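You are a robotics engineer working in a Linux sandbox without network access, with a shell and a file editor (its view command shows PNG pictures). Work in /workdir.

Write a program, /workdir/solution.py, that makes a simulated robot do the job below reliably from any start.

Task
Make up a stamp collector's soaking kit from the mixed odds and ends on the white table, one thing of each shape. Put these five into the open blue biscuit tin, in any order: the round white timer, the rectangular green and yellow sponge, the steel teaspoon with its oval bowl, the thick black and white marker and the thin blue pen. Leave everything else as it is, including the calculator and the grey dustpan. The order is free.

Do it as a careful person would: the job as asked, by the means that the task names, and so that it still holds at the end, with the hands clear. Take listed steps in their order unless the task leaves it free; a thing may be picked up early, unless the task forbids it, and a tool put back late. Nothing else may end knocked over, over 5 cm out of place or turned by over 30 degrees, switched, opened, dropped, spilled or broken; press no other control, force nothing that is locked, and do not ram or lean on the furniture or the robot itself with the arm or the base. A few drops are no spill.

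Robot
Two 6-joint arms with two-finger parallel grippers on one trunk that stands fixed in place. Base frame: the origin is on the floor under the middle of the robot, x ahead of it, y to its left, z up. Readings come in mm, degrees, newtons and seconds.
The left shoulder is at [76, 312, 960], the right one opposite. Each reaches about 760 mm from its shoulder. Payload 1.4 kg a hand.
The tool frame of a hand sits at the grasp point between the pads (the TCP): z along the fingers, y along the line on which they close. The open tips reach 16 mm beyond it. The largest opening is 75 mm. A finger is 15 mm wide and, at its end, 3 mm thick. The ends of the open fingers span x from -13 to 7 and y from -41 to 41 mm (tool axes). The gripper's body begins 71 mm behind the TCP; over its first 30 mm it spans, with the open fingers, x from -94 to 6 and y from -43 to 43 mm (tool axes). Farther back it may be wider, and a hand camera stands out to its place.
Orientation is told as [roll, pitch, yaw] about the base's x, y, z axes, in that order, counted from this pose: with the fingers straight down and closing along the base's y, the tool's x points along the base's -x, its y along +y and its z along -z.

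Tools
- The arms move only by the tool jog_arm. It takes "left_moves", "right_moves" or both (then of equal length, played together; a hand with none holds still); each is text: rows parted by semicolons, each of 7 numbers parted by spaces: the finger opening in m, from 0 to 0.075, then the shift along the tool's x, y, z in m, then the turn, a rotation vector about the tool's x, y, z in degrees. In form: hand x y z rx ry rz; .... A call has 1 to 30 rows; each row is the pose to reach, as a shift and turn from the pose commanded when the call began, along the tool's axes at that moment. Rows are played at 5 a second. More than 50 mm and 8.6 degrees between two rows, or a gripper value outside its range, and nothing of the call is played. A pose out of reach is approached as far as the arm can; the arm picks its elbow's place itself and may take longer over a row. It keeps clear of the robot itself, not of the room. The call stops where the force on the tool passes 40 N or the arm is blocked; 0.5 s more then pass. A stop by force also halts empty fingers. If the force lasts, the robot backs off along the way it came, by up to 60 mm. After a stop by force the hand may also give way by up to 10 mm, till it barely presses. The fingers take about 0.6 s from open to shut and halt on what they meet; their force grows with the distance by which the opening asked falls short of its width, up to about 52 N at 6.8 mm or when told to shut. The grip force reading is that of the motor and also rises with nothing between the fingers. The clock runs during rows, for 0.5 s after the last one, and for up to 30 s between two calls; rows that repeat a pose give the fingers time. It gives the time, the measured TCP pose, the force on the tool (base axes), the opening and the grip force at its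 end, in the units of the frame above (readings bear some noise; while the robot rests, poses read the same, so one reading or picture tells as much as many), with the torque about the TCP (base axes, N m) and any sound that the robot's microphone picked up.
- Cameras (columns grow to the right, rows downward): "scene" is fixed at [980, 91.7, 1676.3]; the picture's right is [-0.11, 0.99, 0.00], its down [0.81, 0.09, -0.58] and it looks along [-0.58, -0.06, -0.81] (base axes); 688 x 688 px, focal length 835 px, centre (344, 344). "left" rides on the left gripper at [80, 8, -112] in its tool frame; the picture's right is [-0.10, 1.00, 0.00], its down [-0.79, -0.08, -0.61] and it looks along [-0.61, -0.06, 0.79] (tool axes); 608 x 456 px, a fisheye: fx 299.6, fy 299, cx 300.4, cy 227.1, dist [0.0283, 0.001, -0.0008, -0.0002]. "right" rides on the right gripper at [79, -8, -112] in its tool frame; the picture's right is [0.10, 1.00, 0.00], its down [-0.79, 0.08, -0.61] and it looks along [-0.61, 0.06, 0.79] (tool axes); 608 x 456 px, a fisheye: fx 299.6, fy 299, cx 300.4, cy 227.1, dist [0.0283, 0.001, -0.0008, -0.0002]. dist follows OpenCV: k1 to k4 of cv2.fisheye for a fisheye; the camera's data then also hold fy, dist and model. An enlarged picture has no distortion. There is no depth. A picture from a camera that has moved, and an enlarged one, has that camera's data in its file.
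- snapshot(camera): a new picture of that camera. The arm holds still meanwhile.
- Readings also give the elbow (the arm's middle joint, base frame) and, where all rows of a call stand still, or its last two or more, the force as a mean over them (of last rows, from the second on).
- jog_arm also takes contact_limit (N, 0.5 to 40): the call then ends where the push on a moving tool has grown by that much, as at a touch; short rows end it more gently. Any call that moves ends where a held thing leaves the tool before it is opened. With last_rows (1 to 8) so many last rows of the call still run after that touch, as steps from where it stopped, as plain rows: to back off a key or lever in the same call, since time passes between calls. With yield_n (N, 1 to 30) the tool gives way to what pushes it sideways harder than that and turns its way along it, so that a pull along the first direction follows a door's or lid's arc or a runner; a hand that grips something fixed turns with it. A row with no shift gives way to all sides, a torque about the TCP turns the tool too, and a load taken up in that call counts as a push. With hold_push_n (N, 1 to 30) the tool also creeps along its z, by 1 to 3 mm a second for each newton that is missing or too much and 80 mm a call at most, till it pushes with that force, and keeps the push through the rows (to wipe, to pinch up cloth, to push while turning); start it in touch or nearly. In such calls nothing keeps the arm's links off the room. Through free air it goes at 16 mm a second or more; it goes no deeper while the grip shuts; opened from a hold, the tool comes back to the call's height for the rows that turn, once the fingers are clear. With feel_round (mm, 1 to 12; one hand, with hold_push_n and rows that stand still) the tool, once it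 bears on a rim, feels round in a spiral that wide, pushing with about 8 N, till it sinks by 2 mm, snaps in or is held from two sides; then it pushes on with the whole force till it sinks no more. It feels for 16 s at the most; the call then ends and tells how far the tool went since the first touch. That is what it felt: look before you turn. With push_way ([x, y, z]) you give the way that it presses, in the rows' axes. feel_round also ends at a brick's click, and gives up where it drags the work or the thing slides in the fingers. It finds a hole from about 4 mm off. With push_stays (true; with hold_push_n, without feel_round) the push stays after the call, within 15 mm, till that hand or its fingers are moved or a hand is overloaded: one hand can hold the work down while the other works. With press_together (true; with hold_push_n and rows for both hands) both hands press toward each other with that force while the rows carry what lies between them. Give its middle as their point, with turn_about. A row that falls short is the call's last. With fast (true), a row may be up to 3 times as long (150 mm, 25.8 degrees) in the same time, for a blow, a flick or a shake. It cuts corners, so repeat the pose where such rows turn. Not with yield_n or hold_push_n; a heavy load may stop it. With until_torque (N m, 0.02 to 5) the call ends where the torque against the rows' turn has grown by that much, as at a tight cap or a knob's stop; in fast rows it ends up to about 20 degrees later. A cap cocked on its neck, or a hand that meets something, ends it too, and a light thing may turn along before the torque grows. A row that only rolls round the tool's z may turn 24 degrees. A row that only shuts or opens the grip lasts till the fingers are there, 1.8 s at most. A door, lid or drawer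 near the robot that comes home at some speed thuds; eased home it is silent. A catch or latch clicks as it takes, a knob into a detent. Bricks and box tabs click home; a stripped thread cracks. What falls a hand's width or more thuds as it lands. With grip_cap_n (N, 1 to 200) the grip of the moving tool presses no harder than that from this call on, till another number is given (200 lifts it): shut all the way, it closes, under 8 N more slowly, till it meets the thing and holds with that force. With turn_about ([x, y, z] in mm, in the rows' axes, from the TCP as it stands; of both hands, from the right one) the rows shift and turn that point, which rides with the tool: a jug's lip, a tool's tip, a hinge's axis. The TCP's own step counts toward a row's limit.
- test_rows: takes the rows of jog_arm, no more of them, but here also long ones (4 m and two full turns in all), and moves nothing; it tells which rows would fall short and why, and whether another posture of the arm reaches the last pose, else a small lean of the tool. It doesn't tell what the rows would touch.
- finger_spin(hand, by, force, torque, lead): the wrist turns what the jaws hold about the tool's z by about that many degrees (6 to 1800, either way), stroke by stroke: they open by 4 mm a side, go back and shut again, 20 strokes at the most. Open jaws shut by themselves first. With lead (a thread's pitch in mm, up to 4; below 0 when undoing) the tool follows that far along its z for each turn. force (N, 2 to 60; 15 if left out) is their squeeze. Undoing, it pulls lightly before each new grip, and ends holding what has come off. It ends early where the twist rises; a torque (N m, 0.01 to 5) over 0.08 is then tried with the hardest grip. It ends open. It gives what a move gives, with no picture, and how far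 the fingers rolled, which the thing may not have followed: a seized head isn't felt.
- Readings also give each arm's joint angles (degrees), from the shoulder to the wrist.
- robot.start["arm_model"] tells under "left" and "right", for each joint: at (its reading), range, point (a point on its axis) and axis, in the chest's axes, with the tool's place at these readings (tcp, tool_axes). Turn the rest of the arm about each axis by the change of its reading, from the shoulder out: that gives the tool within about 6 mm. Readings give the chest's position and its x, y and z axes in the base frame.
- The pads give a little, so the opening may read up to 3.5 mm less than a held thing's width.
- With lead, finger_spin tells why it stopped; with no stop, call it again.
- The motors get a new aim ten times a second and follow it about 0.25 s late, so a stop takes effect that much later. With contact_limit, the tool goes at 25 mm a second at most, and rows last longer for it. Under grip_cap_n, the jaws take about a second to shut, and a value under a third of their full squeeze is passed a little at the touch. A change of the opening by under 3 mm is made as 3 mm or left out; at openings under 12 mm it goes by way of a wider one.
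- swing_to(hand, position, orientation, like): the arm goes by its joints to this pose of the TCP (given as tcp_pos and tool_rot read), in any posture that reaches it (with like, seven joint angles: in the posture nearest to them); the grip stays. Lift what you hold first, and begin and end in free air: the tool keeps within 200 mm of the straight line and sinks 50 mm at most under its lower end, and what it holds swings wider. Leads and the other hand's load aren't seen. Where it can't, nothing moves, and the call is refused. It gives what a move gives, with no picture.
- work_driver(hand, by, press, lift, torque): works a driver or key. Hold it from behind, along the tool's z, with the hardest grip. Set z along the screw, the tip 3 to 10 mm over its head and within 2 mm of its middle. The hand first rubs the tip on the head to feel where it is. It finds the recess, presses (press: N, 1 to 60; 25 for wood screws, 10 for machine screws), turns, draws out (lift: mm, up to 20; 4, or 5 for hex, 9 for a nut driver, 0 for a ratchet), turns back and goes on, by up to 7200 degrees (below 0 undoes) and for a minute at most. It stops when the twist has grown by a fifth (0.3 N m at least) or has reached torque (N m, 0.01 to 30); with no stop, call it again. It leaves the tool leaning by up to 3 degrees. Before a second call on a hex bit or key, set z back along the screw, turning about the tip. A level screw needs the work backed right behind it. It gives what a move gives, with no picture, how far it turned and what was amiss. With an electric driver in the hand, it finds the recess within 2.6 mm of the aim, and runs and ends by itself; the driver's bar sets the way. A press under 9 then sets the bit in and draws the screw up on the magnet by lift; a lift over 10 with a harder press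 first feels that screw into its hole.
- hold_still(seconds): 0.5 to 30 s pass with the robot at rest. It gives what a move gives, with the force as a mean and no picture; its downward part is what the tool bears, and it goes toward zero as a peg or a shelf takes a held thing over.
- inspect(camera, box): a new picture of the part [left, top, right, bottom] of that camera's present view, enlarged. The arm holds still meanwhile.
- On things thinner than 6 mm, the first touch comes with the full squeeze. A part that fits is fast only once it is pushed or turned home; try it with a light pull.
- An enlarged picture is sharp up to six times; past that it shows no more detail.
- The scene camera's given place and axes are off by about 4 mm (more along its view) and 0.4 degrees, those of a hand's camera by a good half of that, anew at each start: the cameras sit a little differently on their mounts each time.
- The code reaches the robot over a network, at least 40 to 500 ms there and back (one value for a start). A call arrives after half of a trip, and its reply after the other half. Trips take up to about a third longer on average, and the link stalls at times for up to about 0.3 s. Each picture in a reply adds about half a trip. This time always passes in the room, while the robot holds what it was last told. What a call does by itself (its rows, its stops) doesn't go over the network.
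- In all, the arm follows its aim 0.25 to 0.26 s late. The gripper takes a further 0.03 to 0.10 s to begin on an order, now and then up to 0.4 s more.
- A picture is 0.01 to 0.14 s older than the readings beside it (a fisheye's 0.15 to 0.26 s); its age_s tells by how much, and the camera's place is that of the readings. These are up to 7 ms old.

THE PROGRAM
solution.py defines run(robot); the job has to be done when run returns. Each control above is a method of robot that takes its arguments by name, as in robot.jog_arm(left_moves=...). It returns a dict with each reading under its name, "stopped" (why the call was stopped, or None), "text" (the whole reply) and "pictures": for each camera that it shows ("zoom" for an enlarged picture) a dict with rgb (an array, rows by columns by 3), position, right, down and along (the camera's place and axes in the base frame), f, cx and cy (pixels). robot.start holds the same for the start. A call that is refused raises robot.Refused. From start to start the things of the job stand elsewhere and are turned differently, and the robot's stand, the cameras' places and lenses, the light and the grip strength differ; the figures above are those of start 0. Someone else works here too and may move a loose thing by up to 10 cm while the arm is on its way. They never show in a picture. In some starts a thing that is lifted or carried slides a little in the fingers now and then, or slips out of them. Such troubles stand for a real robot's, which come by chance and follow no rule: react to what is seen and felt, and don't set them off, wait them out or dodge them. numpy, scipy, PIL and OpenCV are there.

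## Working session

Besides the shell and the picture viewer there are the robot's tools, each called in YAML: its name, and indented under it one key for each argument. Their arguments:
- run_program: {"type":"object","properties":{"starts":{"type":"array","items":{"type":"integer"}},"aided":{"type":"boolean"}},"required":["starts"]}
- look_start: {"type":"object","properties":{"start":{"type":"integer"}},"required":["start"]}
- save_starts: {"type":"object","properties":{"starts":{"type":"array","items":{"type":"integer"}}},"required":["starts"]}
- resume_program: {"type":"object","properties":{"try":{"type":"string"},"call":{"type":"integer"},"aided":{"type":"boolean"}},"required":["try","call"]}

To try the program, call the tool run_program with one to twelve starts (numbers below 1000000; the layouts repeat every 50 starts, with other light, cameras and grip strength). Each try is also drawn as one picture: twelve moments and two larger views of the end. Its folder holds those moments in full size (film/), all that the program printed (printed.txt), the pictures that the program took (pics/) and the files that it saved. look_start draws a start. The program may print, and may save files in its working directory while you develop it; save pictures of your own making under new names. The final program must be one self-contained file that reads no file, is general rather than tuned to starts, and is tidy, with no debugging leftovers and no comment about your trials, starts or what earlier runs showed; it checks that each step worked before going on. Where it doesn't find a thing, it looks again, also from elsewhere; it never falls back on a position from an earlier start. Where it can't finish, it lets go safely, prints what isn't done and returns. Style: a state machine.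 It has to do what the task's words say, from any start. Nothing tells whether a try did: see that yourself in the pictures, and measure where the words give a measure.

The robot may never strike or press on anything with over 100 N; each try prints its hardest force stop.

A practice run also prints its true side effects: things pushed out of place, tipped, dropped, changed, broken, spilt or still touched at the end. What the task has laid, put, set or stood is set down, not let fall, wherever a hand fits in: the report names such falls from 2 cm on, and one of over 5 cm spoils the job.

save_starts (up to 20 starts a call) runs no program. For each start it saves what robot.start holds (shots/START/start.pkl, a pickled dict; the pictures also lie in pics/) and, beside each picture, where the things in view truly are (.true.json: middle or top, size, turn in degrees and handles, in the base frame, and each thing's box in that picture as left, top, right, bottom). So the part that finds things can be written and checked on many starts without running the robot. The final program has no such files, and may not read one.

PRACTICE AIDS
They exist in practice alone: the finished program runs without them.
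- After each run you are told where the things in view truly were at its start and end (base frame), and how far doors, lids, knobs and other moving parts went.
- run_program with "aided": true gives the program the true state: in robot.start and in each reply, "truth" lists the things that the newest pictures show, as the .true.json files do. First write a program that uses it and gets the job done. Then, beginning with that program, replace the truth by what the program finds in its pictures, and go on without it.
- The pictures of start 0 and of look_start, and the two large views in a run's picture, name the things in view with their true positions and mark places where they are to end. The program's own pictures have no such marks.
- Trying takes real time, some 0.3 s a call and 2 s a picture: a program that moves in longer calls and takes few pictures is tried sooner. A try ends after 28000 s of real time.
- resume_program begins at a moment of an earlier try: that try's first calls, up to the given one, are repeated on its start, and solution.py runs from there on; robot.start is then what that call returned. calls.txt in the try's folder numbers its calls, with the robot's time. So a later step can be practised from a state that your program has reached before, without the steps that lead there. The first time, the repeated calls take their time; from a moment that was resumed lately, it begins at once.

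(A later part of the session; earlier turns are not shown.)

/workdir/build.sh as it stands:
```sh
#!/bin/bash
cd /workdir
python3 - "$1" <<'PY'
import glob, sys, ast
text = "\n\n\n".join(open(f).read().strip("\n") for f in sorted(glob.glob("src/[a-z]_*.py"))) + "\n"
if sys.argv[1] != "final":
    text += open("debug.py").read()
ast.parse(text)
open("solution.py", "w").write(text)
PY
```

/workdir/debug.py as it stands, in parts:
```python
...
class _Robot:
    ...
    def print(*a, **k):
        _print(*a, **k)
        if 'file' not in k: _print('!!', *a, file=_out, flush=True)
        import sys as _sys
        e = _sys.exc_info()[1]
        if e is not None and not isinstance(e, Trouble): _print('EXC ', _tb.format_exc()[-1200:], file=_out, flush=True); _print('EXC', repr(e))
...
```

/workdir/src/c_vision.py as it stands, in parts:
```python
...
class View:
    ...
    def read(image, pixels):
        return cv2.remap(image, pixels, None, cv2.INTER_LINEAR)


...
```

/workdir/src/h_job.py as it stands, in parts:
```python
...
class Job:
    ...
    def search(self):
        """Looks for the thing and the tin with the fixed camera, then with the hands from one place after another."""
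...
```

```bash
cd /workdir && cat src/e_world.py
```

```text
# ---------------------------------------------------------------- keeping track of the table

KIT = (SPOON, PEN, SPONGE, MARKER, TIMER)
BULKY = (SPONGE, TIMER)  # they may lie on top of the others
LANDMARKS = (TIN, SPONGE, TIMER, MARKER, PEN, PAN, SPOON)  # the surest first
SHAPES = (FUNNEL, *LANDMARKS)
MOUTH = TIN.parts[0].points
TIN_RADIUS, TIN_FLOOR, PAN_FLOOR = 95.0, 4.0, 3.5
MAP_CELL = 4.0

# Standard deviations of twists (three angles, three shifts).
ERROR_AT_START = {"left": (3.5, 3.5, 3, 5, 5, 5), "right": (3.5, 3.5, 3, 5, 5, 5), "scene": (0.4, 0.4, 0.4, 5, 5, 7)}
ERROR_PER_ROW = np.array([0.3, 0.3, 0.25, 1.2, 1.2, 1.2])
SIGHTING_NOISE = np.array([0.4, 0.4, 0.4, 0.6, 0.6, 0.8])
NEWLY_FOUND = np.array([1.0, 1.0, 30, 40, 40, 1.2])
SEARCH_SPREAD = np.array([1.5, 1.5, 20, 20, 20, 1.5])
JUST_LAID = np.array([3.0, 3.0, 8, 8, 8, 2.5])
JOSTLED = np.array([0.0, 0.0, 2, 8, 8, 0])
ON_A_HEAP = np.array([5.0, 5.0, 20, 20, 20, 6.0])
CERTAIN = 0.8  # a match that needs no closer look

# A picture with the told pose of what carries its camera, the camera's pose on that, and the camera's way to take one.
Shot = namedtuple("Shot", "camera view told mount take")


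def square(at, reach):
    """The corners of an area around a pose."""
    return at[:2, 3] + [[-reach], [reach]]


def spin_range(shape, middle=0.0, reach=180.0):
    """The turns about z at which a shape is looked for."""
    if not shape.period:
        return [middle]
    reach = min(reach, shape.period / 2)
    return middle + np.arange(-np.floor(reach / 6), np.floor(reach / 6) + 1) * 6


class World:
    """A Kalman filter over the things' poses and the errors of the arms' readings and of the scene camera.

    An arm's error is a twist of its hand, in axes that turn with the arm.
    """

    def __init__(self):
        self.at = {}
        self.form = {thing: thing for thing in SHAPES}  # the way up that each thing lies
        self.touched = set()                            # the things that may have tipped over or fallen
        self.failed_grips = []                          # the poses of the hand
        self.error = {camera: np.zeros(6) for camera in ERROR_AT_START}
        self.slot = {key: slice(6 * i, 6 * i + 6) for i, key in enumerate((*SHAPES, *self.error))}
        self.covariance = np.zeros((6 * len(self.slot),) * 2)
        for camera, spread in ERROR_AT_START.items():
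            self.loosen(camera, spread)
        self.map_size = np.ceil((WORK_AREA[1] - WORK_AREA[0]) / MAP_CELL).astype(int)
        self.bare = np.zeros(self.map_size, bool)

    def loosen(self, key, spread):
        self.covariance[self.slot[key], self.slot[key]] += np.diag(np.square(spread))

    def put(self, thing, at, spread):
        self.at[thing] = at
        self.covariance[self.slot[thing], :] = self.covariance[:, self.slot[thing]] = 0.0
        self.loosen(thing, spread)

    def in_tin(self, point):
        return TIN in self.at and np.linalg.norm(point[:2] - self.at[TIN][:2, 3]) < TIN_RADIUS

    def packed(self, thing):
        return thing in KIT and thing in self.at and self.in_tin(self.at[thing][:3, 3])

    def contents(self):
        return [thing for thing in KIT if self.packed(thing)]

    def floor(self, point):
        """The height of what a thing of the kit would lie on at a point."""
        if self.in_tin(point):
            return TABLE + TIN_FLOOR
        if PAN in self.at:
            x, y, _ = apply(inverse(self.at[PAN]), point[None])[0]
            if -153 < x < 62 and abs(y) < 122:
                return TABLE + PAN_FLOOR * ramp(x, -153, -125)
        return TABLE

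    # -- readings and true poses

    @staticmethod
    def error_axes(camera, told):
        if camera == "scene":
            return np.eye(6)
        return np.kron(np.eye(2), turn("z", bearing(camera, apply(told, WRIST)[..., 0, :])))

    def corrected(self, camera, told):
        """The true pose of a hand or of the scene camera."""
        return nudged(told, self.error_axes(camera, told) @ self.error[camera])

    def as_read(self, side, tool):
        """The reading at which a hand truly has a pose."""
        told = tool
        for _ in range(2):
            told = nudged(tool, -self.error_axes(side, told) @ self.error[side])
        return told

    def slack(self, side, tool):
        return slack(side, self.as_read(side, tool))

    # -- the filter

    def sensitivity(self, shot, thing):
        """How the state moves the pose at which a thing appears in a shot."""
        carried = np.eye(6)
        carried[3:, :3] = np.radians(np.cross(np.eye(3), self.at[thing][:3, 3] - shot.told[:3, 3]).T)
        rows = np.zeros((6, len(self.covariance)))
        rows[:, self.slot[thing]] = np.eye(6)
        rows[:, self.slot[shot.camera]] = -carried @ self.error_axes(shot.camera, shot.told)
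        return rows

    def absorb(self, shot, thing, sighting, gate=np.inf):
        """Updates the state by a sighting, unless it is too unlikely."""
        q, rows = np.linalg.qr(sighting.rows)
        surprise = q.T @ sighting.gaps - rows @ twist_between(sighting.pose, self.at[thing])
        model = rows @ self.sensitivity(shot, thing)
        expected = model @ self.covariance @ model.T + rows * SIGHTING_NOISE ** 2 @ rows.T + np.eye(len(rows))
        if surprise @ np.linalg.solve(expected, surprise) > gate:
            return False
        gain = np.linalg.solve(expected, model @ self.covariance).T
        step = gain @ surprise
        self.covariance -= gain @ expected @ gain.T
        for key in self.at:
            self.at[key] = nudged(self.at[key], step[self.slot[key]])
        for key in self.error:
            self.error[key] += step[self.slot[key]]
        return True

    def relocate(self, shot, thing, form, sighting):
        """Starts afresh with a thing that is new or has been moved; what is in the tin goes with the tin."""
        position = sighting.pose[:3, 3]
        if thing is TIN and TIN in self.at:
            shift = (position - self.at[TIN][:3, 3]) * [1, 1, 0]
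            for content in self.contents():
                self.put(content, shifted(self.at[content], shift), JUST_LAID)
        if thing in KIT and self.in_tin(position):
            self.put(thing, sighting.pose, ON_A_HEAP)
        else:
            height = self.floor(position) if thing in KIT else TABLE
            self.put(thing, flat_pose(*position[:2], height, yaw_of(sighting.pose)), NEWLY_FOUND)
        self.form[thing] = form
        self.absorb(shot, thing, sighting)

    # -- finding things in a shot

    def view_of(self, shot):
        return shot.view.seen_from(self.corrected(shot.camera, shot.told) @ shot.mount)

    def view_toward(self, shot, thing):
        """The view with what stands in front of a known thing masked out."""
        view = self.view_of(shot)
        distance = np.linalg.norm(self.at[thing][:3, 3] - view.eye)
        if self.packed(thing):
            view.open *= view.cover(apply(self.at[TIN], MOUTH), 1)
        for other in {TIN, *BULKY} & set(self.at) - {thing}:
            nested = TIN in (thing, other) and (self.packed(thing) or self.packed(other))
            if not nested and np.linalg.norm(self.at[other][:3, 3] - view.eye) < distance:
                view.block(self.form[other].points(self.at[other]), 2)
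        return view

    def guesses(self, shot, view, thing, reversible):
        """Likely apparent poses of a known thing, each with the spread that is left about it."""
        at, form, model = self.at[thing], self.form[thing], self.sensitivity(shot, thing)
        doubt = model @ self.covariance @ model.T + np.diag(SIGHTING_NOISE ** 2)
        ray = at[:3, 3] - view.eye
        level = np.c_[np.zeros((3, 2)), [0, 0, 1], np.eye(3, 2) * [[1], [1], [0]], np.r_[-ray[:2] / ray[2], 0]]
        level = level if form.period else level[:2]
        expected = level @ doubt @ level.T
        gain = np.linalg.solve(expected + 2 * np.eye(len(level)), level @ doubt).T
        spread = 2 * np.sqrt(np.diag(doubt))
        yield at, spread
        if reversible and form in (PEN, MARKER):
            yield at @ flat_pose(2 * form.parts[0].points[:, 0].mean(), 0.0, 0.0, 180), spread
        reach = 3 * np.sqrt(np.diag(expected)[:2, None].T) + 8
        for found in candidates(view, form, at[:2, 3] + [[-1], [1]] * reach, at[2, 3],
                                spin_range(form, yaw_of(at), 1.5 * spread[2]))[:2]:
            offset = np.r_[found[:2, 3] - at[:2, 3], wrapped(yaw_of(found) - yaw_of(at))]
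            yield nudged(at, gain @ offset[:len(level)]), spread

    def hangs(self, shot, thing, tips):
        """Whether a thing appears lifted and against one of the fingertips, rather than where it lay."""
        view, at, form = self.view_toward(shot, thing), self.at[thing], self.form[thing]
        lift = tips[:, 2].min() + PAD[2] - at[2, 3] - form.size[2]
        guesses = shifted(at, grid((-6, 6), (-6, 6), (0, lift)))
        best = max((fit(view, form, guess, ON_A_HEAP) for guess in guesses), key=lambda s: s.merit)
        touching = view.read(view.cover(form.points(best.pose), 14), view.project(tips)[None]).any()
        return touching and best.beats(0.8 * form.sure) and best.pose[2, 3] - at[2, 3] > 0.55 * lift

    def track(self, shot, thing, may_have_moved):
        """Looks for a thing near where it should be, and tells whether it is there."""
        view, at, form = self.view_toward(shot, thing), self.at[thing], self.form[thing]
        border = np.vstack([outline.points for outline in outlines(form, at, view.eye, 6.0)])
        if view.read(view.open, view.project(border)[None]).mean() < 0.25 or view.pixel_size(at[:3, 3]) > 2.2:
            return False
        guesses = self.guesses(shot, view, thing, may_have_moved)
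        best = max((fit(view, form, *guess) for guess in guesses), key=lambda s: s.merit)
        if best.beats(0.8 * form.sure) and self.absorb(shot, thing, best, gate=35.0):
            return True
        if not best.beats(max(form.sure, 0.65)):
            return False
        self.loosen(shot.camera, ERROR_AT_START[shot.camera])  # it may be the camera that has moved
        if may_have_moved:
            self.relocate(shot, thing, form, best)
        return may_have_moved

    def hunches(self, shot, thing, forms, area, inside, margin):
        """The likeliest forms and sightings of a thing all over an area, inside the tin or outside it."""
        view = self.view_of(shot)
        if inside:
            view.open *= view.cover(apply(self.at[TIN], MOUTH), 1)
        for other, at in self.at.items():
            nested = (other is TIN and inside) or (thing is TIN and self.packed(other))
            see_into = other is PAN and thing is not SPOON  # the pan's bright edges look like a spoon's handle
            beneath = inside and thing in BULKY and other in KIT and other not in BULKY
            if other is not thing and not (nested or see_into or beneath):
                for part in self.form[other].parts:
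                    view.block(apply(at, part.points), 1)
        found, spread = [], ON_A_HEAP if inside else SEARCH_SPREAD
        for form in forms:
            for at in candidates(view, form, area, TABLE + inside * TIN_FLOOR, spin_range(form))[:6]:
                if thing in KIT:
                    at = shifted(at, (self.floor(at[:3, 3]) - at[2, 3]) * UP)
                sighting = fit(view, form, fit(view, form, at, spread).pose, spread)
                where = sighting.pose[:3, 3]
                in_place = thing not in KIT or self.in_tin(where) == inside
                clear = view.pixel_size(where) < 2.0 and view.shows(form.parts[0].points, sighting.pose) > 0.3
                if in_place and clear and sighting.beats(form.sure + margin):
                    found.append((form, sighting))
        return sorted(found, key=lambda item: 0.7 * item[0].sure - item[1].merit)

    def search(self, shot, thing, area, inside):
        """Looks for a thing inside or outside the tin, enlarging what is doubtful. Tells whether it was found."""
        unlikely = self.packed(thing) and not inside if thing in KIT else thing in self.at
        margin = 0.15 * unlikely
        forms = (thing, *OTHER_FORMS.get(thing, ())) if thing in self.touched else (thing,)
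        for form, sighting in self.hunches(shot, thing, forms, area, inside, margin - 0.17)[:3]:
            source = shot
            if thing in KIT and sighting.match < CERTAIN + margin:
                source = shot.take(self.view_of(shot).box_around(form.points(sighting.pose)), shot.view.white)
                closer = self.hunches(source, thing, (form,), square(sighting.pose, 25), inside, margin)
                sighting = closer[0][1] if closer else None
            if sighting and sighting.beats(form.sure + margin):
                self.relocate(source, thing, form, sighting)
                return True
        return False

    def observe(self, shot, on_table=(), in_tin=()):
        """Updates the known things by a shot and searches it for the named ones. Gives those that it shows."""
        named = (*on_table, *in_tin)
        seen = {thing for thing in LANDMARKS if thing in self.at and self.track(shot, thing, thing in named)}
        for thing in SHAPES:
            searches = []
            if thing in on_table and (thing not in seen or self.packed(thing)):
                if thing in self.at and not self.packed(thing):
                    searches.append((square(self.at[thing], 110), False))
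                searches.append((WORK_AREA, False))
            if thing in in_tin and thing not in seen and TIN in self.at:
                searches.append((square(self.at[TIN], TIN_RADIUS), True))
            if any(self.search(shot, thing, area, inside) for area, inside in searches):
                seen.add(thing)
        if len(seen) >= 2 and TIN in self.at:
            self.note_bare_table(self.view_of(shot))
        return seen

    def take_away(self, thing):
        """Forgets where a thing lay. The gap that it made in the bare table closes."""
        cells = np.round((self.form[thing].points(self.at.pop(thing))[:, :2] - WORK_AREA[0]) / MAP_CELL)
        bare = self.bare.astype(np.uint8)
        footprint = cv2.fillConvexPoly(np.zeros_like(bare), cv2.convexHull(cells[:, ::-1].astype(np.int32)), 1)
        self.bare |= (cv2.dilate(footprint, disc(5)) & cv2.morphologyEx(bare, cv2.MORPH_CLOSE, disc(8))) > 0

    def note_bare_table(self, view):
        spots = WORK_AREA[0] + MAP_CELL * grid(*map(range, self.map_size))
        points = np.c_[spots, np.full(len(spots), TABLE)].reshape(*self.map_size, 3)
        near = np.linalg.norm(points - view.eye, axis=2) < min(2.0 * view.picture["f"], 2.5 * (view.eye[2] - TABLE))
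        light = near & (view.read(view.cues["table"][0] * view.open, view.project(points)) > 0.7)
        _, patches = cv2.connectedComponents(cv2.erode(light.astype(np.uint8), np.ones((3, 3))))
        beside_tin = np.linalg.norm(points[..., :2] - self.at[TIN][:2, 3], axis=2) < TIN_RADIUS + 50
        table = np.isin(patches, patches[beside_tin & (patches > 0)])
        self.bare |= cv2.dilate(table.astype(np.uint8), np.ones((3, 3))) > 0


def take_picture(robot, camera, box=None):
    if box:
        return robot.inspect(camera=camera, box=box)["pictures"]["zoom"]
    return robot.snapshot(camera=camera)["pictures"][camera]


class SceneCamera:
    def __init__(self, robot, world):
        self.robot, self.world = robot, world

    def shot(self, box=None, white=None, picture=None):
        view = View(picture or take_picture(self.robot, "scene", box), white)
        return Shot("scene", view, view.camera, np.eye(4), self.shot)

    def look(self, on_table=(), in_tin=(), picture=None):
        return self.world.observe(self.shot(picture=picture), on_table, in_tin)
```

```bash
cd /workdir && ls runs | tail -40; ls runs/048_start45 runs/048_start45/pics | head -120; cat runs/048_start45/printed.txt
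```

```text
045_start23
045_start26
045_start27
045_start33
045_start370
045_start4
046_start133
046_start166
046_start201
046_start257
046_start264
046_start33
046_start470
046_start83
046_start85
046_start87
046_start88
046_start89
047_start137
047_start179
047_start187
047_start217
047_start405
047_start520
047_start80
047_start81
047_start82
047_start84
047_start86
047_start87
048_start40
048_start41
048_start42
048_start43
048_start44
048_start45
048_start46
048_start47
048_start48
048_start49
runs/048_start45:
calls.txt
film
film.png
pics
printed.txt
solution.py

runs/048_start45/pics:
000_left.json
000_left.png
000_right.json
000_right.png
000_scene.json
000_scene.png
001_zoom.json
001_zoom.png
002_zoom.json
002_zoom.png
006_right.json
006_right.png
014_right.json
014_right.png
026_right.json
026_right.png
030_right.json
030_right.png
047_right.json
047_right.png
050_right.json
050_right.png
061_right.json
061_right.png
074_right.json
074_right.png
077_right.json
077_right.png
098_right.json
098_right.png
102_left.json
102_left.png
108_left.json
108_left.png
119_left.json
119_left.png
124_left.json
124_left.png
141_left.json
141_left.png
144_left.json
144_left.png
145_zoom.json
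145_zoom.png
151_right.json
151_right.png
158_right.json
158_right.png
169_right.json
169_right.png
173_right.json
173_right.png
189_right.json
189_right.png
201_right.json
201_right.png
205_right.json
205_right.png
209_left.json
209_left.png
216_left.json
216_left.png
227_left.json
227_left.png
230_left.json
230_left.png
245_left.json
245_left.png
250_left.json
250_left.png
251_zoom.json
251_zoom.png
253_left.json
253_left.png
255_left.json
255_left.png
280_left.json
280_left.png
281_zoom.json
281_zoom.png
286_left.json
286_left.png
291_left.json
291_left.png
297_left.json
297_left.png
302_left.json
302_left.png
307_left.json
307_left.png
308_zoom.json
308_zoom.png
314_left.json
314_left.png
315_zoom.json
315_zoom.png
320_left.json
320_left.png
325_right.json
325_right.png
332_right.json
332_right.png
344_right.json
344_right.png
347_right.json
347_right.png
364_right.json
364_right.png
365_zoom.json
365_zoom.png
366_zoom.json
lift, marker: not held: the fingers stand at 0 mm
choose, marker: no way to grip it and to lay it down
choose, marker: no way to grip it and to lay it down
choose, marker: no way to grip it and to lay it down
choose, marker: no way to grip it and to lay it down
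choose, marker: no way to grip it and to lay it down
choose, marker: no way to grip it and to lay it down
choose, marker: no way to grip it and to lay it down
Not in the tin: marker
```

```bash
cd /workdir && for d in runs/04[3-7]*/ runs/03[4-9]*/ runs/04[0-2]*/; do if [ -f $d/out.txt ] && grep -q "marker: not held" $d/out.txt; then echo "== $d"; grep -B14 -A3 "marker: not held" $d/out.txt | grep -E "grip marker|lower|fingers|not held|reloc" | sed 's/  */ /g' | cut -c1-260; fi; done
```

```text
== runs/047_start87/
 grip marker left cost 7.0 RELAY xyz [710. 169. 773.] post [ 37. -1. -78.] slack 14 bank 36 open 38 standoff 0
 lower 17/0 14/16 5/15 9/13 8/9 5/6 4/4 5/4 3/2 -> left -1.5 lat(tool) [-1.6 0.6 0.8] rot [-0.1 -0.3 -0. ] F [8.0, -0.8, 0.1] at [711. 167. 799.]
 lower 13/9 -0/4 4/4 2/4 1/4 -0/4 -> left 4.2 lat(tool) [-0.9 2.3 2.1] rot [-0.7 -0.2 0. ] F [1.4, 0.0, 2.9] at [713. 168. 778.]
 fingers 26 -> 26.5 force 0.1 moved [-1.2 0.4 -4.2]
 fingers 0.0 -> 0.0 force 28.6 moved [-4.3 0.9 -9.2]
!! lift, marker: not held: the fingers stand at 0 mm
 fingers 0.0 -> 0.0 force 28.5 moved [0. 0. 0.]
 fingers 30 -> 29.9 force 0.0 moved [10. -1.2 10.2]
== runs/034_start205/
 grip marker left cost 11.3 RELAY xyz [672. 92. 773.] post [ 46. 1. -73.] slack 45 bank 44 open 29 standoff 32
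 reloc marker [683. 108. 759.] was [684. 88. 752.] 0.83/0.9 
 lower -2/0 -3/10 9/11 5/7 6/6 5/4 4/3 -> left -1.8 lat(tool) [ 0.3 -0.9 -1. ] rot [0.4 0.3 0.1] F [-7.8, 2.5, 2.1] at [647. 99. 821.]
 lower 10/8 4/4 -1/4 1/4 6/4 -> left -1.1 lat(tool) [0.2 0.1 0.1] rot [0.1 0.1 0.1] F [-0.7, 0.4, 1.5] at [649. 99. 800.]
 lower 14/8 -1/-0 2/3 4/4 2/2 -> left -0.7 lat(tool) [-0.4 0.7 0.8] rot [-0.3 -0.2 -0.1] F [-7.5, 3.2, 2.1] at [671. 90. 780.]
 fingers 21 -> 21.0 force 0.1 moved [-0.5 0.1 0. ]
 lower 4/3 2/3 -> left -9.3 lat(tool) [-1.7 4.8 5.3] rot [0.1 0. 0. ] F [-8.7, 3.7, 1.2] at [677. 88. 774.]
 fingers 0.0 -> 0.0 force 10.6 moved [ 2.2 -0.2 2.7]
!! lift, marker: not held: the fingers stand at 0 mm
 fingers 0.0 -> 0.0 force 10.2 moved [ 0. -0. -0.1]
 fingers 30 -> 30.0 force 0.1 moved [-0. -0.1 0.1]
== runs/037_start117/
 lower 5/0 2/5 3/4 4/4 6/4 -> left -1.7 lat(tool) [-0.3 -0.7 -0.5] rot [0.3 0.2 0.1] F [2.6, -0.1, 1.1] at [622. 213. 823.]
 lower 5/7 6/5 4/4 2/3 -> left 0.9 lat(tool) [-0.4 -0.3 -0.2] rot [-0.2 0. 0.1] F [-0.2, 0.0, 1.4] at [623. 212. 804.]
 lower 15/10 1/2 3/4 4/3 2/2 -> left 0.3 lat(tool) [-0.8 -0.7 -0.5] rot [ 0. -0.2 0. ] F [-10.1, 2.6, 3.3] at [642. 207. 779.]
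 lower -0/4 0/4 0/4 0/4 1/4 -0/4 0/4 -1/-22 -> left 5.4 lat(tool) [ 1. -5.4 -4.8] rot [ 2.4 0.7 -0.1] F [0.6, 0.5, -0.5] at [636. 209. 779.]
 fingers 26 -> 25.6 force 0.0 moved [-1.5 0.3 -1.2]
 fingers 0.0 -> 0.0 force 5.9 moved [ 0.2 -0.2 -2.1]
!! lift, marker: not held: the fingers stand at 0 mm
 fingers 0.0 -> 0.0 force 5.9 moved [ 0. 0. -0.1]
 fingers 30 -> 30.1 force 0.0 moved [0.2 0.8 0.2]
 lower 19/0 -1/7 2/8 6/7 1/5 6/4 4/4 -1/2 4/3 -> left -1.3 lat(tool) [0.7 0.5 0.4] rot [-0.3 -0.2 -0. ] F [-6.4, 0.9, 1.8] at [633. 208. 823.]
 lower 4/7 4/5 4/4 3/4 3/2 -> left -0.8 lat(tool) [ 0.1 -0.2 -0.2] rot [ 0.1 0. -0. ] F [-1.4, -1.3, 1.3] at [631. 207. 803.]
 lower 14/9 0/1 5/4 0/2 4/4 -> left -0.1 lat(tool) [-0.2 -0. -0. ] rot [ 0.1 0.1 -0.1] F [-6.0, 1.8, 2.3] at [652. 205. 779.]
 lower -1/4 2/4 -0/4 0/4 0/4 0/4 0/4 0/4 0/4 -1/-22 -> left 4.8 lat(tool) [ 2.4 -8.2 -7. ] rot [ 3.6 0.9 -0.1] F [3.6, -1.3, -1.4] at [642. 208. 778.]
 fingers 26 -> 26.2 force 0.0 moved [-1. -0.2 -0.8]
 fingers 0.0 -> 0.0 force 42.6 moved [ 4.1 -0.3 3.4]
!! lift, marker: not held: the fingers stand at 0 mm
 fingers 0.0 -> 0.0 force 42.8 moved [-0. -0.1 -0.1]
 fingers 30 -> 30.1 force 0.2 moved [ 1.2 -0.4 1. ]
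```

```bash
cd /workdir && cat > stat_bank.py <<'EOF'
import glob,re
rows=[]
for f in sorted(glob.glob('runs/0[34]*/out.txt')):
    L=open(f).read().split('\n'); cur=None
    for i,l in enumerate(L):
        m=re.search(r'grip (marker|pen) (\w+) cost ([\d.]+) (\w+) xyz \[(.*?)\] post \[(.*?)\] slack (-?\d+) bank (-?\d+) open (\d+) standoff (\d+)',l)
        if m: cur=m
        elif ' grip ' in l and 'cost' in l: cur=None
        if cur and re.match(r'\[\d+\] LIFT',l):
            ok=not any('not held' in x for x in L[i+1:i+3])
            rows.append((cur.group(1),abs(int(cur.group(8))),int(cur.group(10)),int(cur.group(9)),ok,f.split('/')[1],cur.group(5),cur.group(3)))
from collections import defaultdict
d=defaultdict(list)
for r in rows: d[(r[0],r[2],r[1]//4*4)].append(r)
for k in sorted(d):
    v=d[k]; print(k,len(v),'ok',sum(r[4] for r in v), ' '.join(r[5].replace('_start',':')+('' if r[4] else '!') for r in v) if k[2]>=24 else '')
EOF
python3 stat_bank.py; cat test_plan.py | head -60; cat mk_resume.py; ls shots | wc -l
```

```text
('marker', 0, 0) 52 ok 52 
('marker', 0, 4) 3 ok 3 
('marker', 0, 8) 4 ok 4 
('marker', 0, 12) 11 ok 11 
('marker', 0, 16) 7 ok 7 
('marker', 0, 20) 4 ok 4 
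('marker', 0, 24) 6 ok 6 034:163 034:213 034:255 042:263 047:80 047:84
('marker', 0, 28) 14 ok 14 033:151 033:157 034:164 034:169 034:220 042:205 042:214 042:355 046:201 046:257 046:264 046:470 046:88 047:405
('marker', 0, 32) 10 ok 10 034:159 034:209 034:320 042:173 042:219 042:259 042:320 042:370 042:420 047:520
('marker', 0, 36) 3 ok 2 047:137 047:187 047:87!
('marker', 0, 40) 1 ok 1 046:87
('marker', 32, 28) 2 ok 2 037:117 042:207
('marker', 32, 32) 1 ok 1 038:205
('marker', 32, 36) 3 ok 2 037:117! 041:320 042:305
('marker', 32, 40) 2 ok 1 037:117! 040:117
('marker', 32, 44) 8 ok 6 031:117! 032:117 034:205! 034:205 034:270 034:320 039:205 047:87
('pen', 0, 0) 52 ok 52 
('pen', 0, 4) 1 ok 1 
('pen', 0, 12) 1 ok 1 
('pen', 0, 16) 1 ok 1 
('pen', 0, 20) 6 ok 6 
from lib import *
import os
def world0(s):
    f=f'/tmp/w{s}.pkl'
    if not os.path.exists(f):
        st=pickle.load(open(f'shots/{s}/start.pkl','rb'));w=World()
        for sh in (scene_shot(st['pictures']['scene']),hand_shot0(st,'right'),hand_shot0(st,'left')): w.observe(sh,[x for x in SHAPES[:-1] if x not in w.at])
        pickle.dump(({k.name:v for k,v in w.at.items()},w.error,w.bare),open(f,'wb'))
    at,err,bare=pickle.load(open(f,'rb'));w=World();w.at={x:at[x.name] for x in SHAPES if x.name in at};w.error=err;w.bare=bare
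    T=start_truth(s);w.at[SPOON]=T[SPOON]
    for x in (PEN,SPOON):
        m=np.zeros(bare.shape,'u1');cv2.fillConvexPoly(m,cv2.convexHull(((body(x,w.at[x])[:,1::-1]-WORK_AREA[0][::-1])/4).astype('i')),1)
        w.bare|=(cv2.dilate(m,np.ones((9,9)))>0)&(cv2.morphologyEx(bare.astype('u1'),cv2.MORPH_CLOSE,np.ones((15,15)))>0)
    return w
if __name__=='__main__':
  exec(os.environ.get('X',''))
  for s in map(int,sys.argv[1:]):
    w=world0(s);exec(os.environ.get('W',''));t0=time.time();c=w.at[TIN][:3,3];tin=flat_pose(*c[:2],754,bearing('right',c))
    o=f'{s:2d} r{np.hypot(c[0]-60,c[1]+300):.0f}'
    im=np.dstack([cv2.resize(w.bare.astype('u1')*90,None,fx=2,fy=2)]*3)
    def dr(x,col):
        for part in w.form[x].parts: cv2.polylines(im,[cv2.convexHull(((apply(w.at[x],part.points)[:,1::-1]-WORK_AREA[0][::-1])/2).astype('i'))],True,col)
    for x in w.at: dr(x,(160,160,160))
    for x,col in zip(KIT,[(255,80,0),(255,255,255),(0,255,0),(0,0,255),(0,255,255)]):
        o+=' | '+x.name[:3]
        for k in range(2):
            m=plan_move(w,x,True,k==0)
            if m is None: o+=' FAIL';break
            g,tt=m;p=plan_place(w,g.side,x,g.held,tt);ps=posture(g.side,g.tool)
            pitch=np.degrees(np.arcsin(abs(g.held[0,2])));bank=np.degrees(np.arcsin(g.tool[2,1]))
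            o+=f' {g.side[0].upper()}{g.cost:.0f}'+f'>{p.cost:.0f}'*tt
            w.at[x]=p.at;dr(x,col)
            if tt: q=apply(inverse(tin),w.at[x][None,:3,3])[0];o+=' f%.0f(%.0f,%.0f,%.0f)b%.0f'%(p.fall,*q,np.degrees(np.arcsin(p.tool[2,1])));break
    print(o,'%.0fs'%(time.time()-t0),flush=True);cv2.putText(im,str(s),(2,12),0,.4,(0,255,0));cv2.imwrite(f'/tmp/plan{s:02d}.png',im[:,40:-40])
"""mk_resume.py run look [extra.py]: solution.py that goes on with the world state of that look."""
import sys,pickle,base64,zlib,subprocess,numpy as np
run,look=sys.argv[1],int(sys.argv[2])
s=pickle.load(open(f'runs/{run}/shots.pkl','rb'))[look]
keep={k:s[k] for k in ('at','error','cov','bare','form','touched')}
subprocess.run('./build.sh')
t=open('solution.py').read()
t+='''
import base64 as _b64, zlib as _z
_S=_pk.loads(_z.decompress(_b64.b64decode(%r)))
_BY={s.name:s for s in SHAPES}
_init=Job.__init__
def _resume_init(self, robot):
    st=dict(robot.hold_still(seconds=0.5)); st['pictures']={c:robot.snapshot(camera=c)['pictures'][c] for c in ('left','right','scene')}
    robot.start=st; _init(self, robot); w=self.world
    w.at={_BY[k]:v for k,v in _S['at'].items()}; w.error=_S['error']; w.covariance=_S['cov']; w.bare=_S['bare']; w.touched={_BY[k] for k in _S['touched']}
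    for k,i in _S['form'].items(): w.form[_BY[k]]=((_BY[k],)+OTHER_FORMS.get(_BY[k],()))[i]
    self.relays[TIMER]=5
    for a in self.arms.values(): a.parked=False
Job.__init__=_resume_init
Job.survey=lambda self: State.CHOOSE
''' % base64.b64encode(zlib.compress(pickle.dumps(keep)))
if len(sys.argv)>3: t+=open(sys.argv[3]).read()
open('solution.py','w').write(t)
30
```

```bash
cd /workdir && python3 - <<'EOF'
import cv2,numpy as np
ims=[]
for n in ['245_left','250_left','253_left','255_left','280_left','286_left']:
    im=cv2.imread(f'runs/048_start45/pics/{n}.png'); cv2.putText(im,n,(5,20),0,.7,(0,255,255),2); ims.append(im)
cv2.imwrite('pics/m45.png',np.vstack([np.hstack(ims[:3]),np.hstack(ims[3:])]))
EOF
sed -n 200,290p runs/048_start45/calls.txt | cut -c1-150
```

```text
200 289.5 s jog_arm
201 290.5 s jog_arm
202 291.5 s jog_arm
203 292.6 s jog_arm
204 293.6 s jog_arm
205 295.8 s jog_arm
206 297.0 s jog_arm
207 299.0 s jog_arm
208 300.2 s jog_arm
209 301.5 s jog_arm
210 301.7 s snapshot
211 304.8 s jog_arm
212 309.7 s jog_arm
213 310.9 s jog_arm
214 311.2 s snapshot
215 312.2 s inspect
216 315.2 s jog_arm
217 315.4 s snapshot
218 317.1 s jog_arm
219 317.4 s snapshot
220 318.7 s jog_arm
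221 319.7 s jog_arm
222 320.7 s jog_arm
223 321.8 s jog_arm
224 323.0 s jog_arm
225 324.0 s jog_arm
226 325.0 s jog_arm
227 326.1 s jog_arm
228 327.2 s jog_arm
229 328.4 s jog_arm
230 329.4 s jog_arm
231 330.4 s jog_arm
232 331.3 s jog_arm
233 332.3 s jog_arm
234 334.3 s jog_arm
235 336.1 s jog_arm
236 337.6 s jog_arm
237 338.8 s jog_arm
238 340.8 s jog_arm
239 343.0 s jog_arm
240 344.6 s jog_arm
241 346.2 s jog_arm
242 346.6 s snapshot
243 348.5 s inspect
244 350.2 s jog_arm
245 351.4 s jog_arm
246 352.4 s jog_arm
247 353.6 s jog_arm
248 353.9 s snapshot
249 356.9 s jog_arm
250 358.2 s jog_arm
251 359.2 s jog_arm
252 360.4 s jog_arm
253 360.6 s snapshot
254 363.5 s jog_arm
255 364.7 s jog_arm
256 365.7 s jog_arm
257 366.9 s jog_arm
258 367.1 s snapshot
259 369.9 s jog_arm
260 371.1 s jog_arm
261 372.1 s jog_arm
262 373.3 s jog_arm
263 373.6 s snapshot
264 376.6 s jog_arm
265 377.8 s jog_arm
266 378.7 s jog_arm
267 379.9 s jog_arm
268 380.2 s snapshot
269 382.4 s inspect
270 384.1 s jog_arm
271 385.4 s jog_arm
272 386.4 s jog_arm
273 387.6 s jog_arm
274 387.8 s snapshot
275 389.8 s inspect
276 391.5 s jog_arm
277 392.6 s jog_arm
278 393.6 s jog_arm
279 394.8 s jog_arm
280 395.1 s snapshot
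281 405.8 s jog_arm
282 409.8 s jog_arm
283 410.9 s jog_arm
284 411.1 s snapshot
285 412.6 s jog_arm
286 413.6 s jog_arm
287 414.5 s jog_arm
288 415.5 s jog_arm
289 416.6 s jog_arm
290 417.6 s jog_arm
```

View /workdir/pics/m45.png

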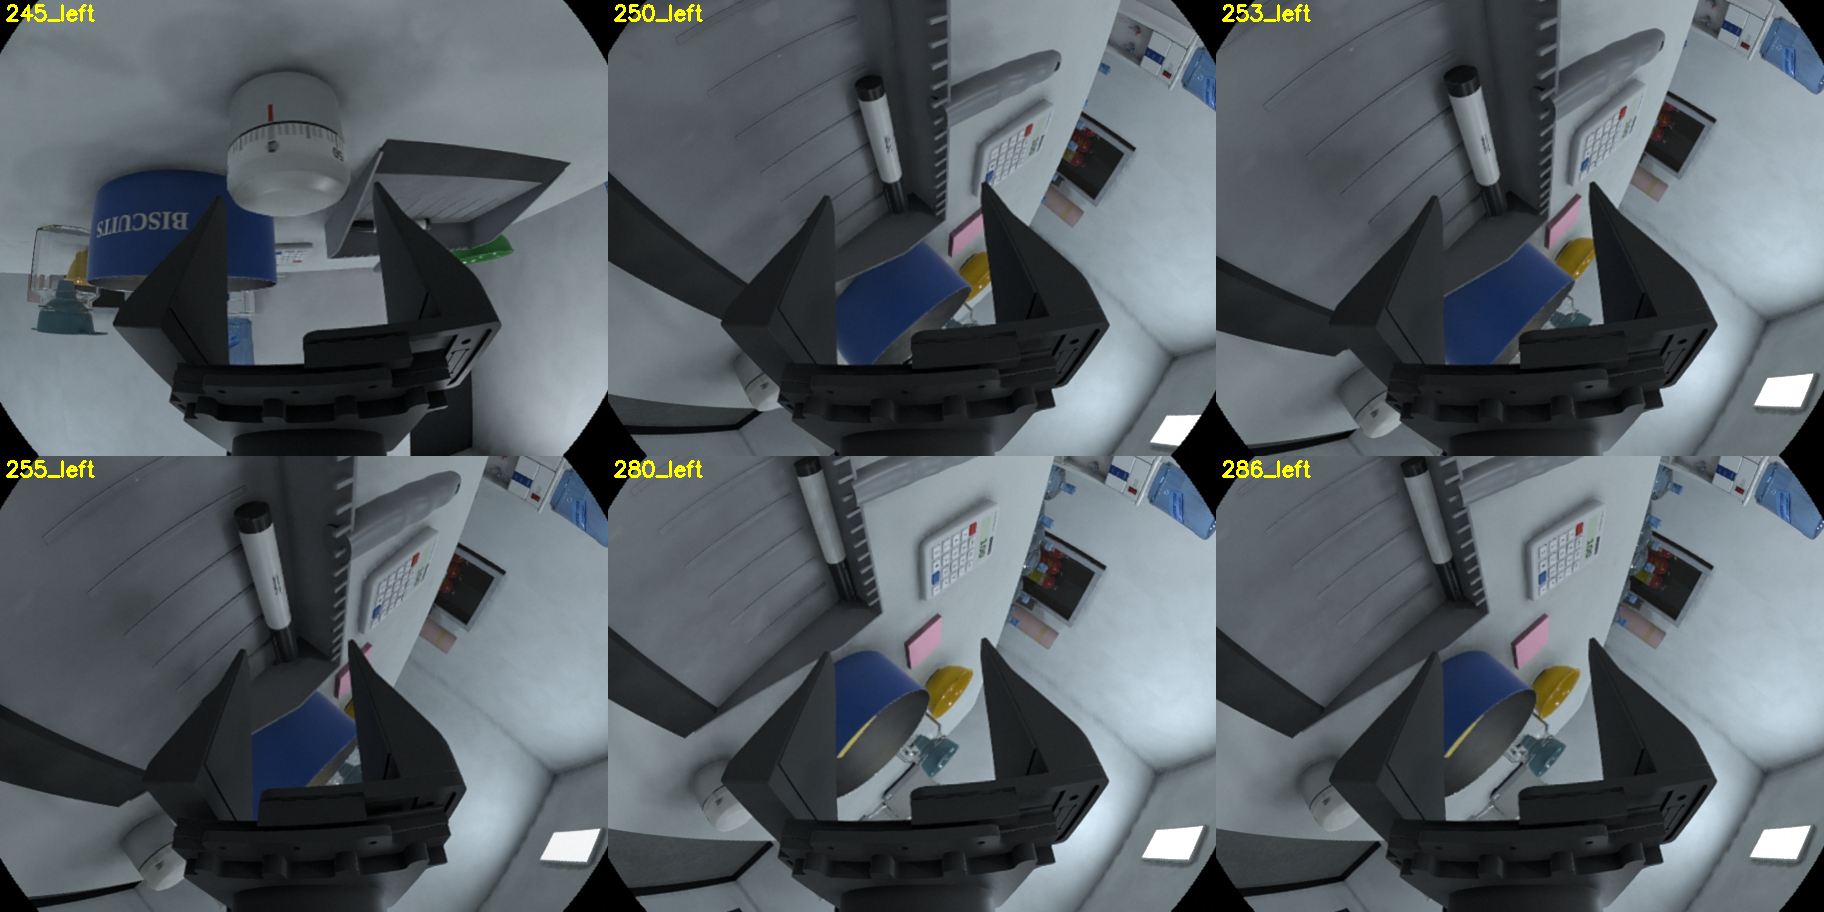

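save_starts:
  starts: [30,31,32,33,34,35,36,37,38,39,40,41,42,43,44,45,46,47,48,49]

```text
shots/30: start.pkl, pics/000_scene.true.json, pics/000_right.true.json, pics/000_left.true.json
shots/31: start.pkl, pics/000_scene.true.json, pics/000_right.true.json, pics/000_left.true.json
shots/32: start.pkl, pics/000_scene.true.json, pics/000_right.true.json, pics/000_left.true.json
shots/33: start.pkl, pics/000_scene.true.json, pics/000_right.true.json, pics/000_left.true.json
shots/34: start.pkl, pics/000_scene.true.json, pics/000_right.true.json, pics/000_left.true.json
shots/35: start.pkl, pics/000_scene.true.json, pics/000_right.true.json, pics/000_left.true.json
shots/36: start.pkl, pics/000_scene.true.json, pics/000_right.true.json, pics/000_left.true.json
shots/37: start.pkl, pics/000_scene.true.json, pics/000_right.true.json, pics/000_left.true.json
shots/38: start.pkl, pics/000_scene.true.json, pics/000_right.true.json, pics/000_left.true.json
shots/39: start.pkl, pics/000_scene.true.json, pics/000_right.true.json, pics/000_left.true.json
shots/40: start.pkl, pics/000_scene.true.json, pics/000_right.true.json, pics/000_left.true.json
shots/41: start.pkl, pics/000_scene.true.json, pics/000_right.true.json, pics/000_left.true.json
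shots/42: start.pkl, pics/000_scene.true.json, pics/000_right.true.json, pics/000_left.true.json
shots/43: start.pkl, pics/000_scene.true.json, pics/000_right.true.json, pics/000_left.true.json
shots/44: start.pkl, pics/000_scene.true.json, pics/000_right.true.json, pics/000_left.true.json
shots/45: start.pkl, pics/000_scene.true.json, pics/000_right.true.json, pics/000_left.true.json
shots/46: start.pkl, pics/000_scene.true.json, pics/000_right.true.json, pics/000_left.true.json
shots/47: start.pkl, pics/000_scene.true.json, pics/000_right.true.json, pics/000_left.true.json
shots/48: start.pkl, pics/000_scene.true.json, pics/000_right.true.json, pics/000_left.true.json
shots/49: start.pkl, pics/000_scene.true.json, pics/000_right.true.json, pics/000_left.true.json
```

```bash
cd /workdir && cat lib.py; cat patch.py; nproc
```

```text
import glob,pickle,json,time,sys
for f in sorted(glob.glob('/workdir/src/[a-z]_*.py')): exec(compile(open(f).read(),f,'exec'))
np.set_printoptions(suppress=True,linewidth=200,precision=1)
NAMES={'biscuit tin':TIN,'kitchen timer':TIMER,'sponge':SPONGE,'marker pen':MARKER,'pen':PEN,'teaspoon':SPOON,'dustpan':PAN,'funnel':FUNNEL}
def truth_poses(things):
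    T={}
    for t in things:
        s=NAMES.get(t['name'])
        if s is None: continue
        c=t.get('centre',t.get('top'))
        if s is SPONGE:
            k=np.array(t['corners']); e=k[1]-k[0]
            if np.linalg.norm(e)<75: e=k[2]-k[1]
            T[s]=flat_pose(c[0],c[1],t['top_z']-32,np.degrees(np.arctan2(e[1],e[0])))
        elif s is PAN:
            y=t['yaw']+180; T[s]=flat_pose(c[0]-18*np.cos(np.radians(y)),c[1]-18*np.sin(np.radians(y)),750,y)
        elif s in (TIN,FUNNEL): T[s]=flat_pose(c[0],c[1],750,0)
        else: T[s]=flat_pose(c[0],c[1],{MARKER:c[2]-10,TIMER:c[2]-17}.get(s,t['foot_top_z'][0]),t['yaw'])@pose(np.eye(3),[0,1.2 if s in(MARKER,PEN) else 0,0])
    return T
def start_truth(s):
    th=[]
    for c in ['left','right','scene']: th+=json.load(open(f'/workdir/shots/{s}/pics/000_{c}.true.json'))['things']
    T=truth_poses(th)
    if PAN not in T: T[PAN]=flat_pose(T[MARKER][0,3]-1.2,T[MARKER][1,3],750,0)
    return T
def draw(im,view,shape,at,col=(255,0,0),k=1):
    for part,p,n in outlines(shape,at,view.eye,3.0):
        for u,v in view.project(p): cv2.circle(im,(int(round((u+.5)*k-.5)),int(round((v+.5)*k-.5))),0,col,-1)

def read_pose(reply, side):
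    return pose(turn("xyz", reply[f"{side}_tool_rot"]) @ FINGERS_DOWN, reply[f"{side}_tcp_pos"])
def hand_shot0(st,h,pic=None,off=None):
    v=View(pic or st['pictures'][h]);rd=read_pose(st,h);m=inverse(rd)@v.camera;g=st[h+'_finger_gap']
    if off is None: off=finger_offset(v.seen_from(m),g)
    m=shifted(m,-off);v=v.seen_from(m)
    for b in hand_bodies(g): v.block(b)
    return Shot(h,v,rd,m,None)
def scene_shot(p):
    v=View(p);return Shot('scene',v,v.camera,np.eye(4),None)
def body(s,at): return s.points(at)
def sub(path, old, new):
    path='/workdir/src/'+path
    s=open(path).read(); assert s.count(old)==1,(path,old,s.count(old)); open(path,'w').write(s.replace(old,new))
2
```

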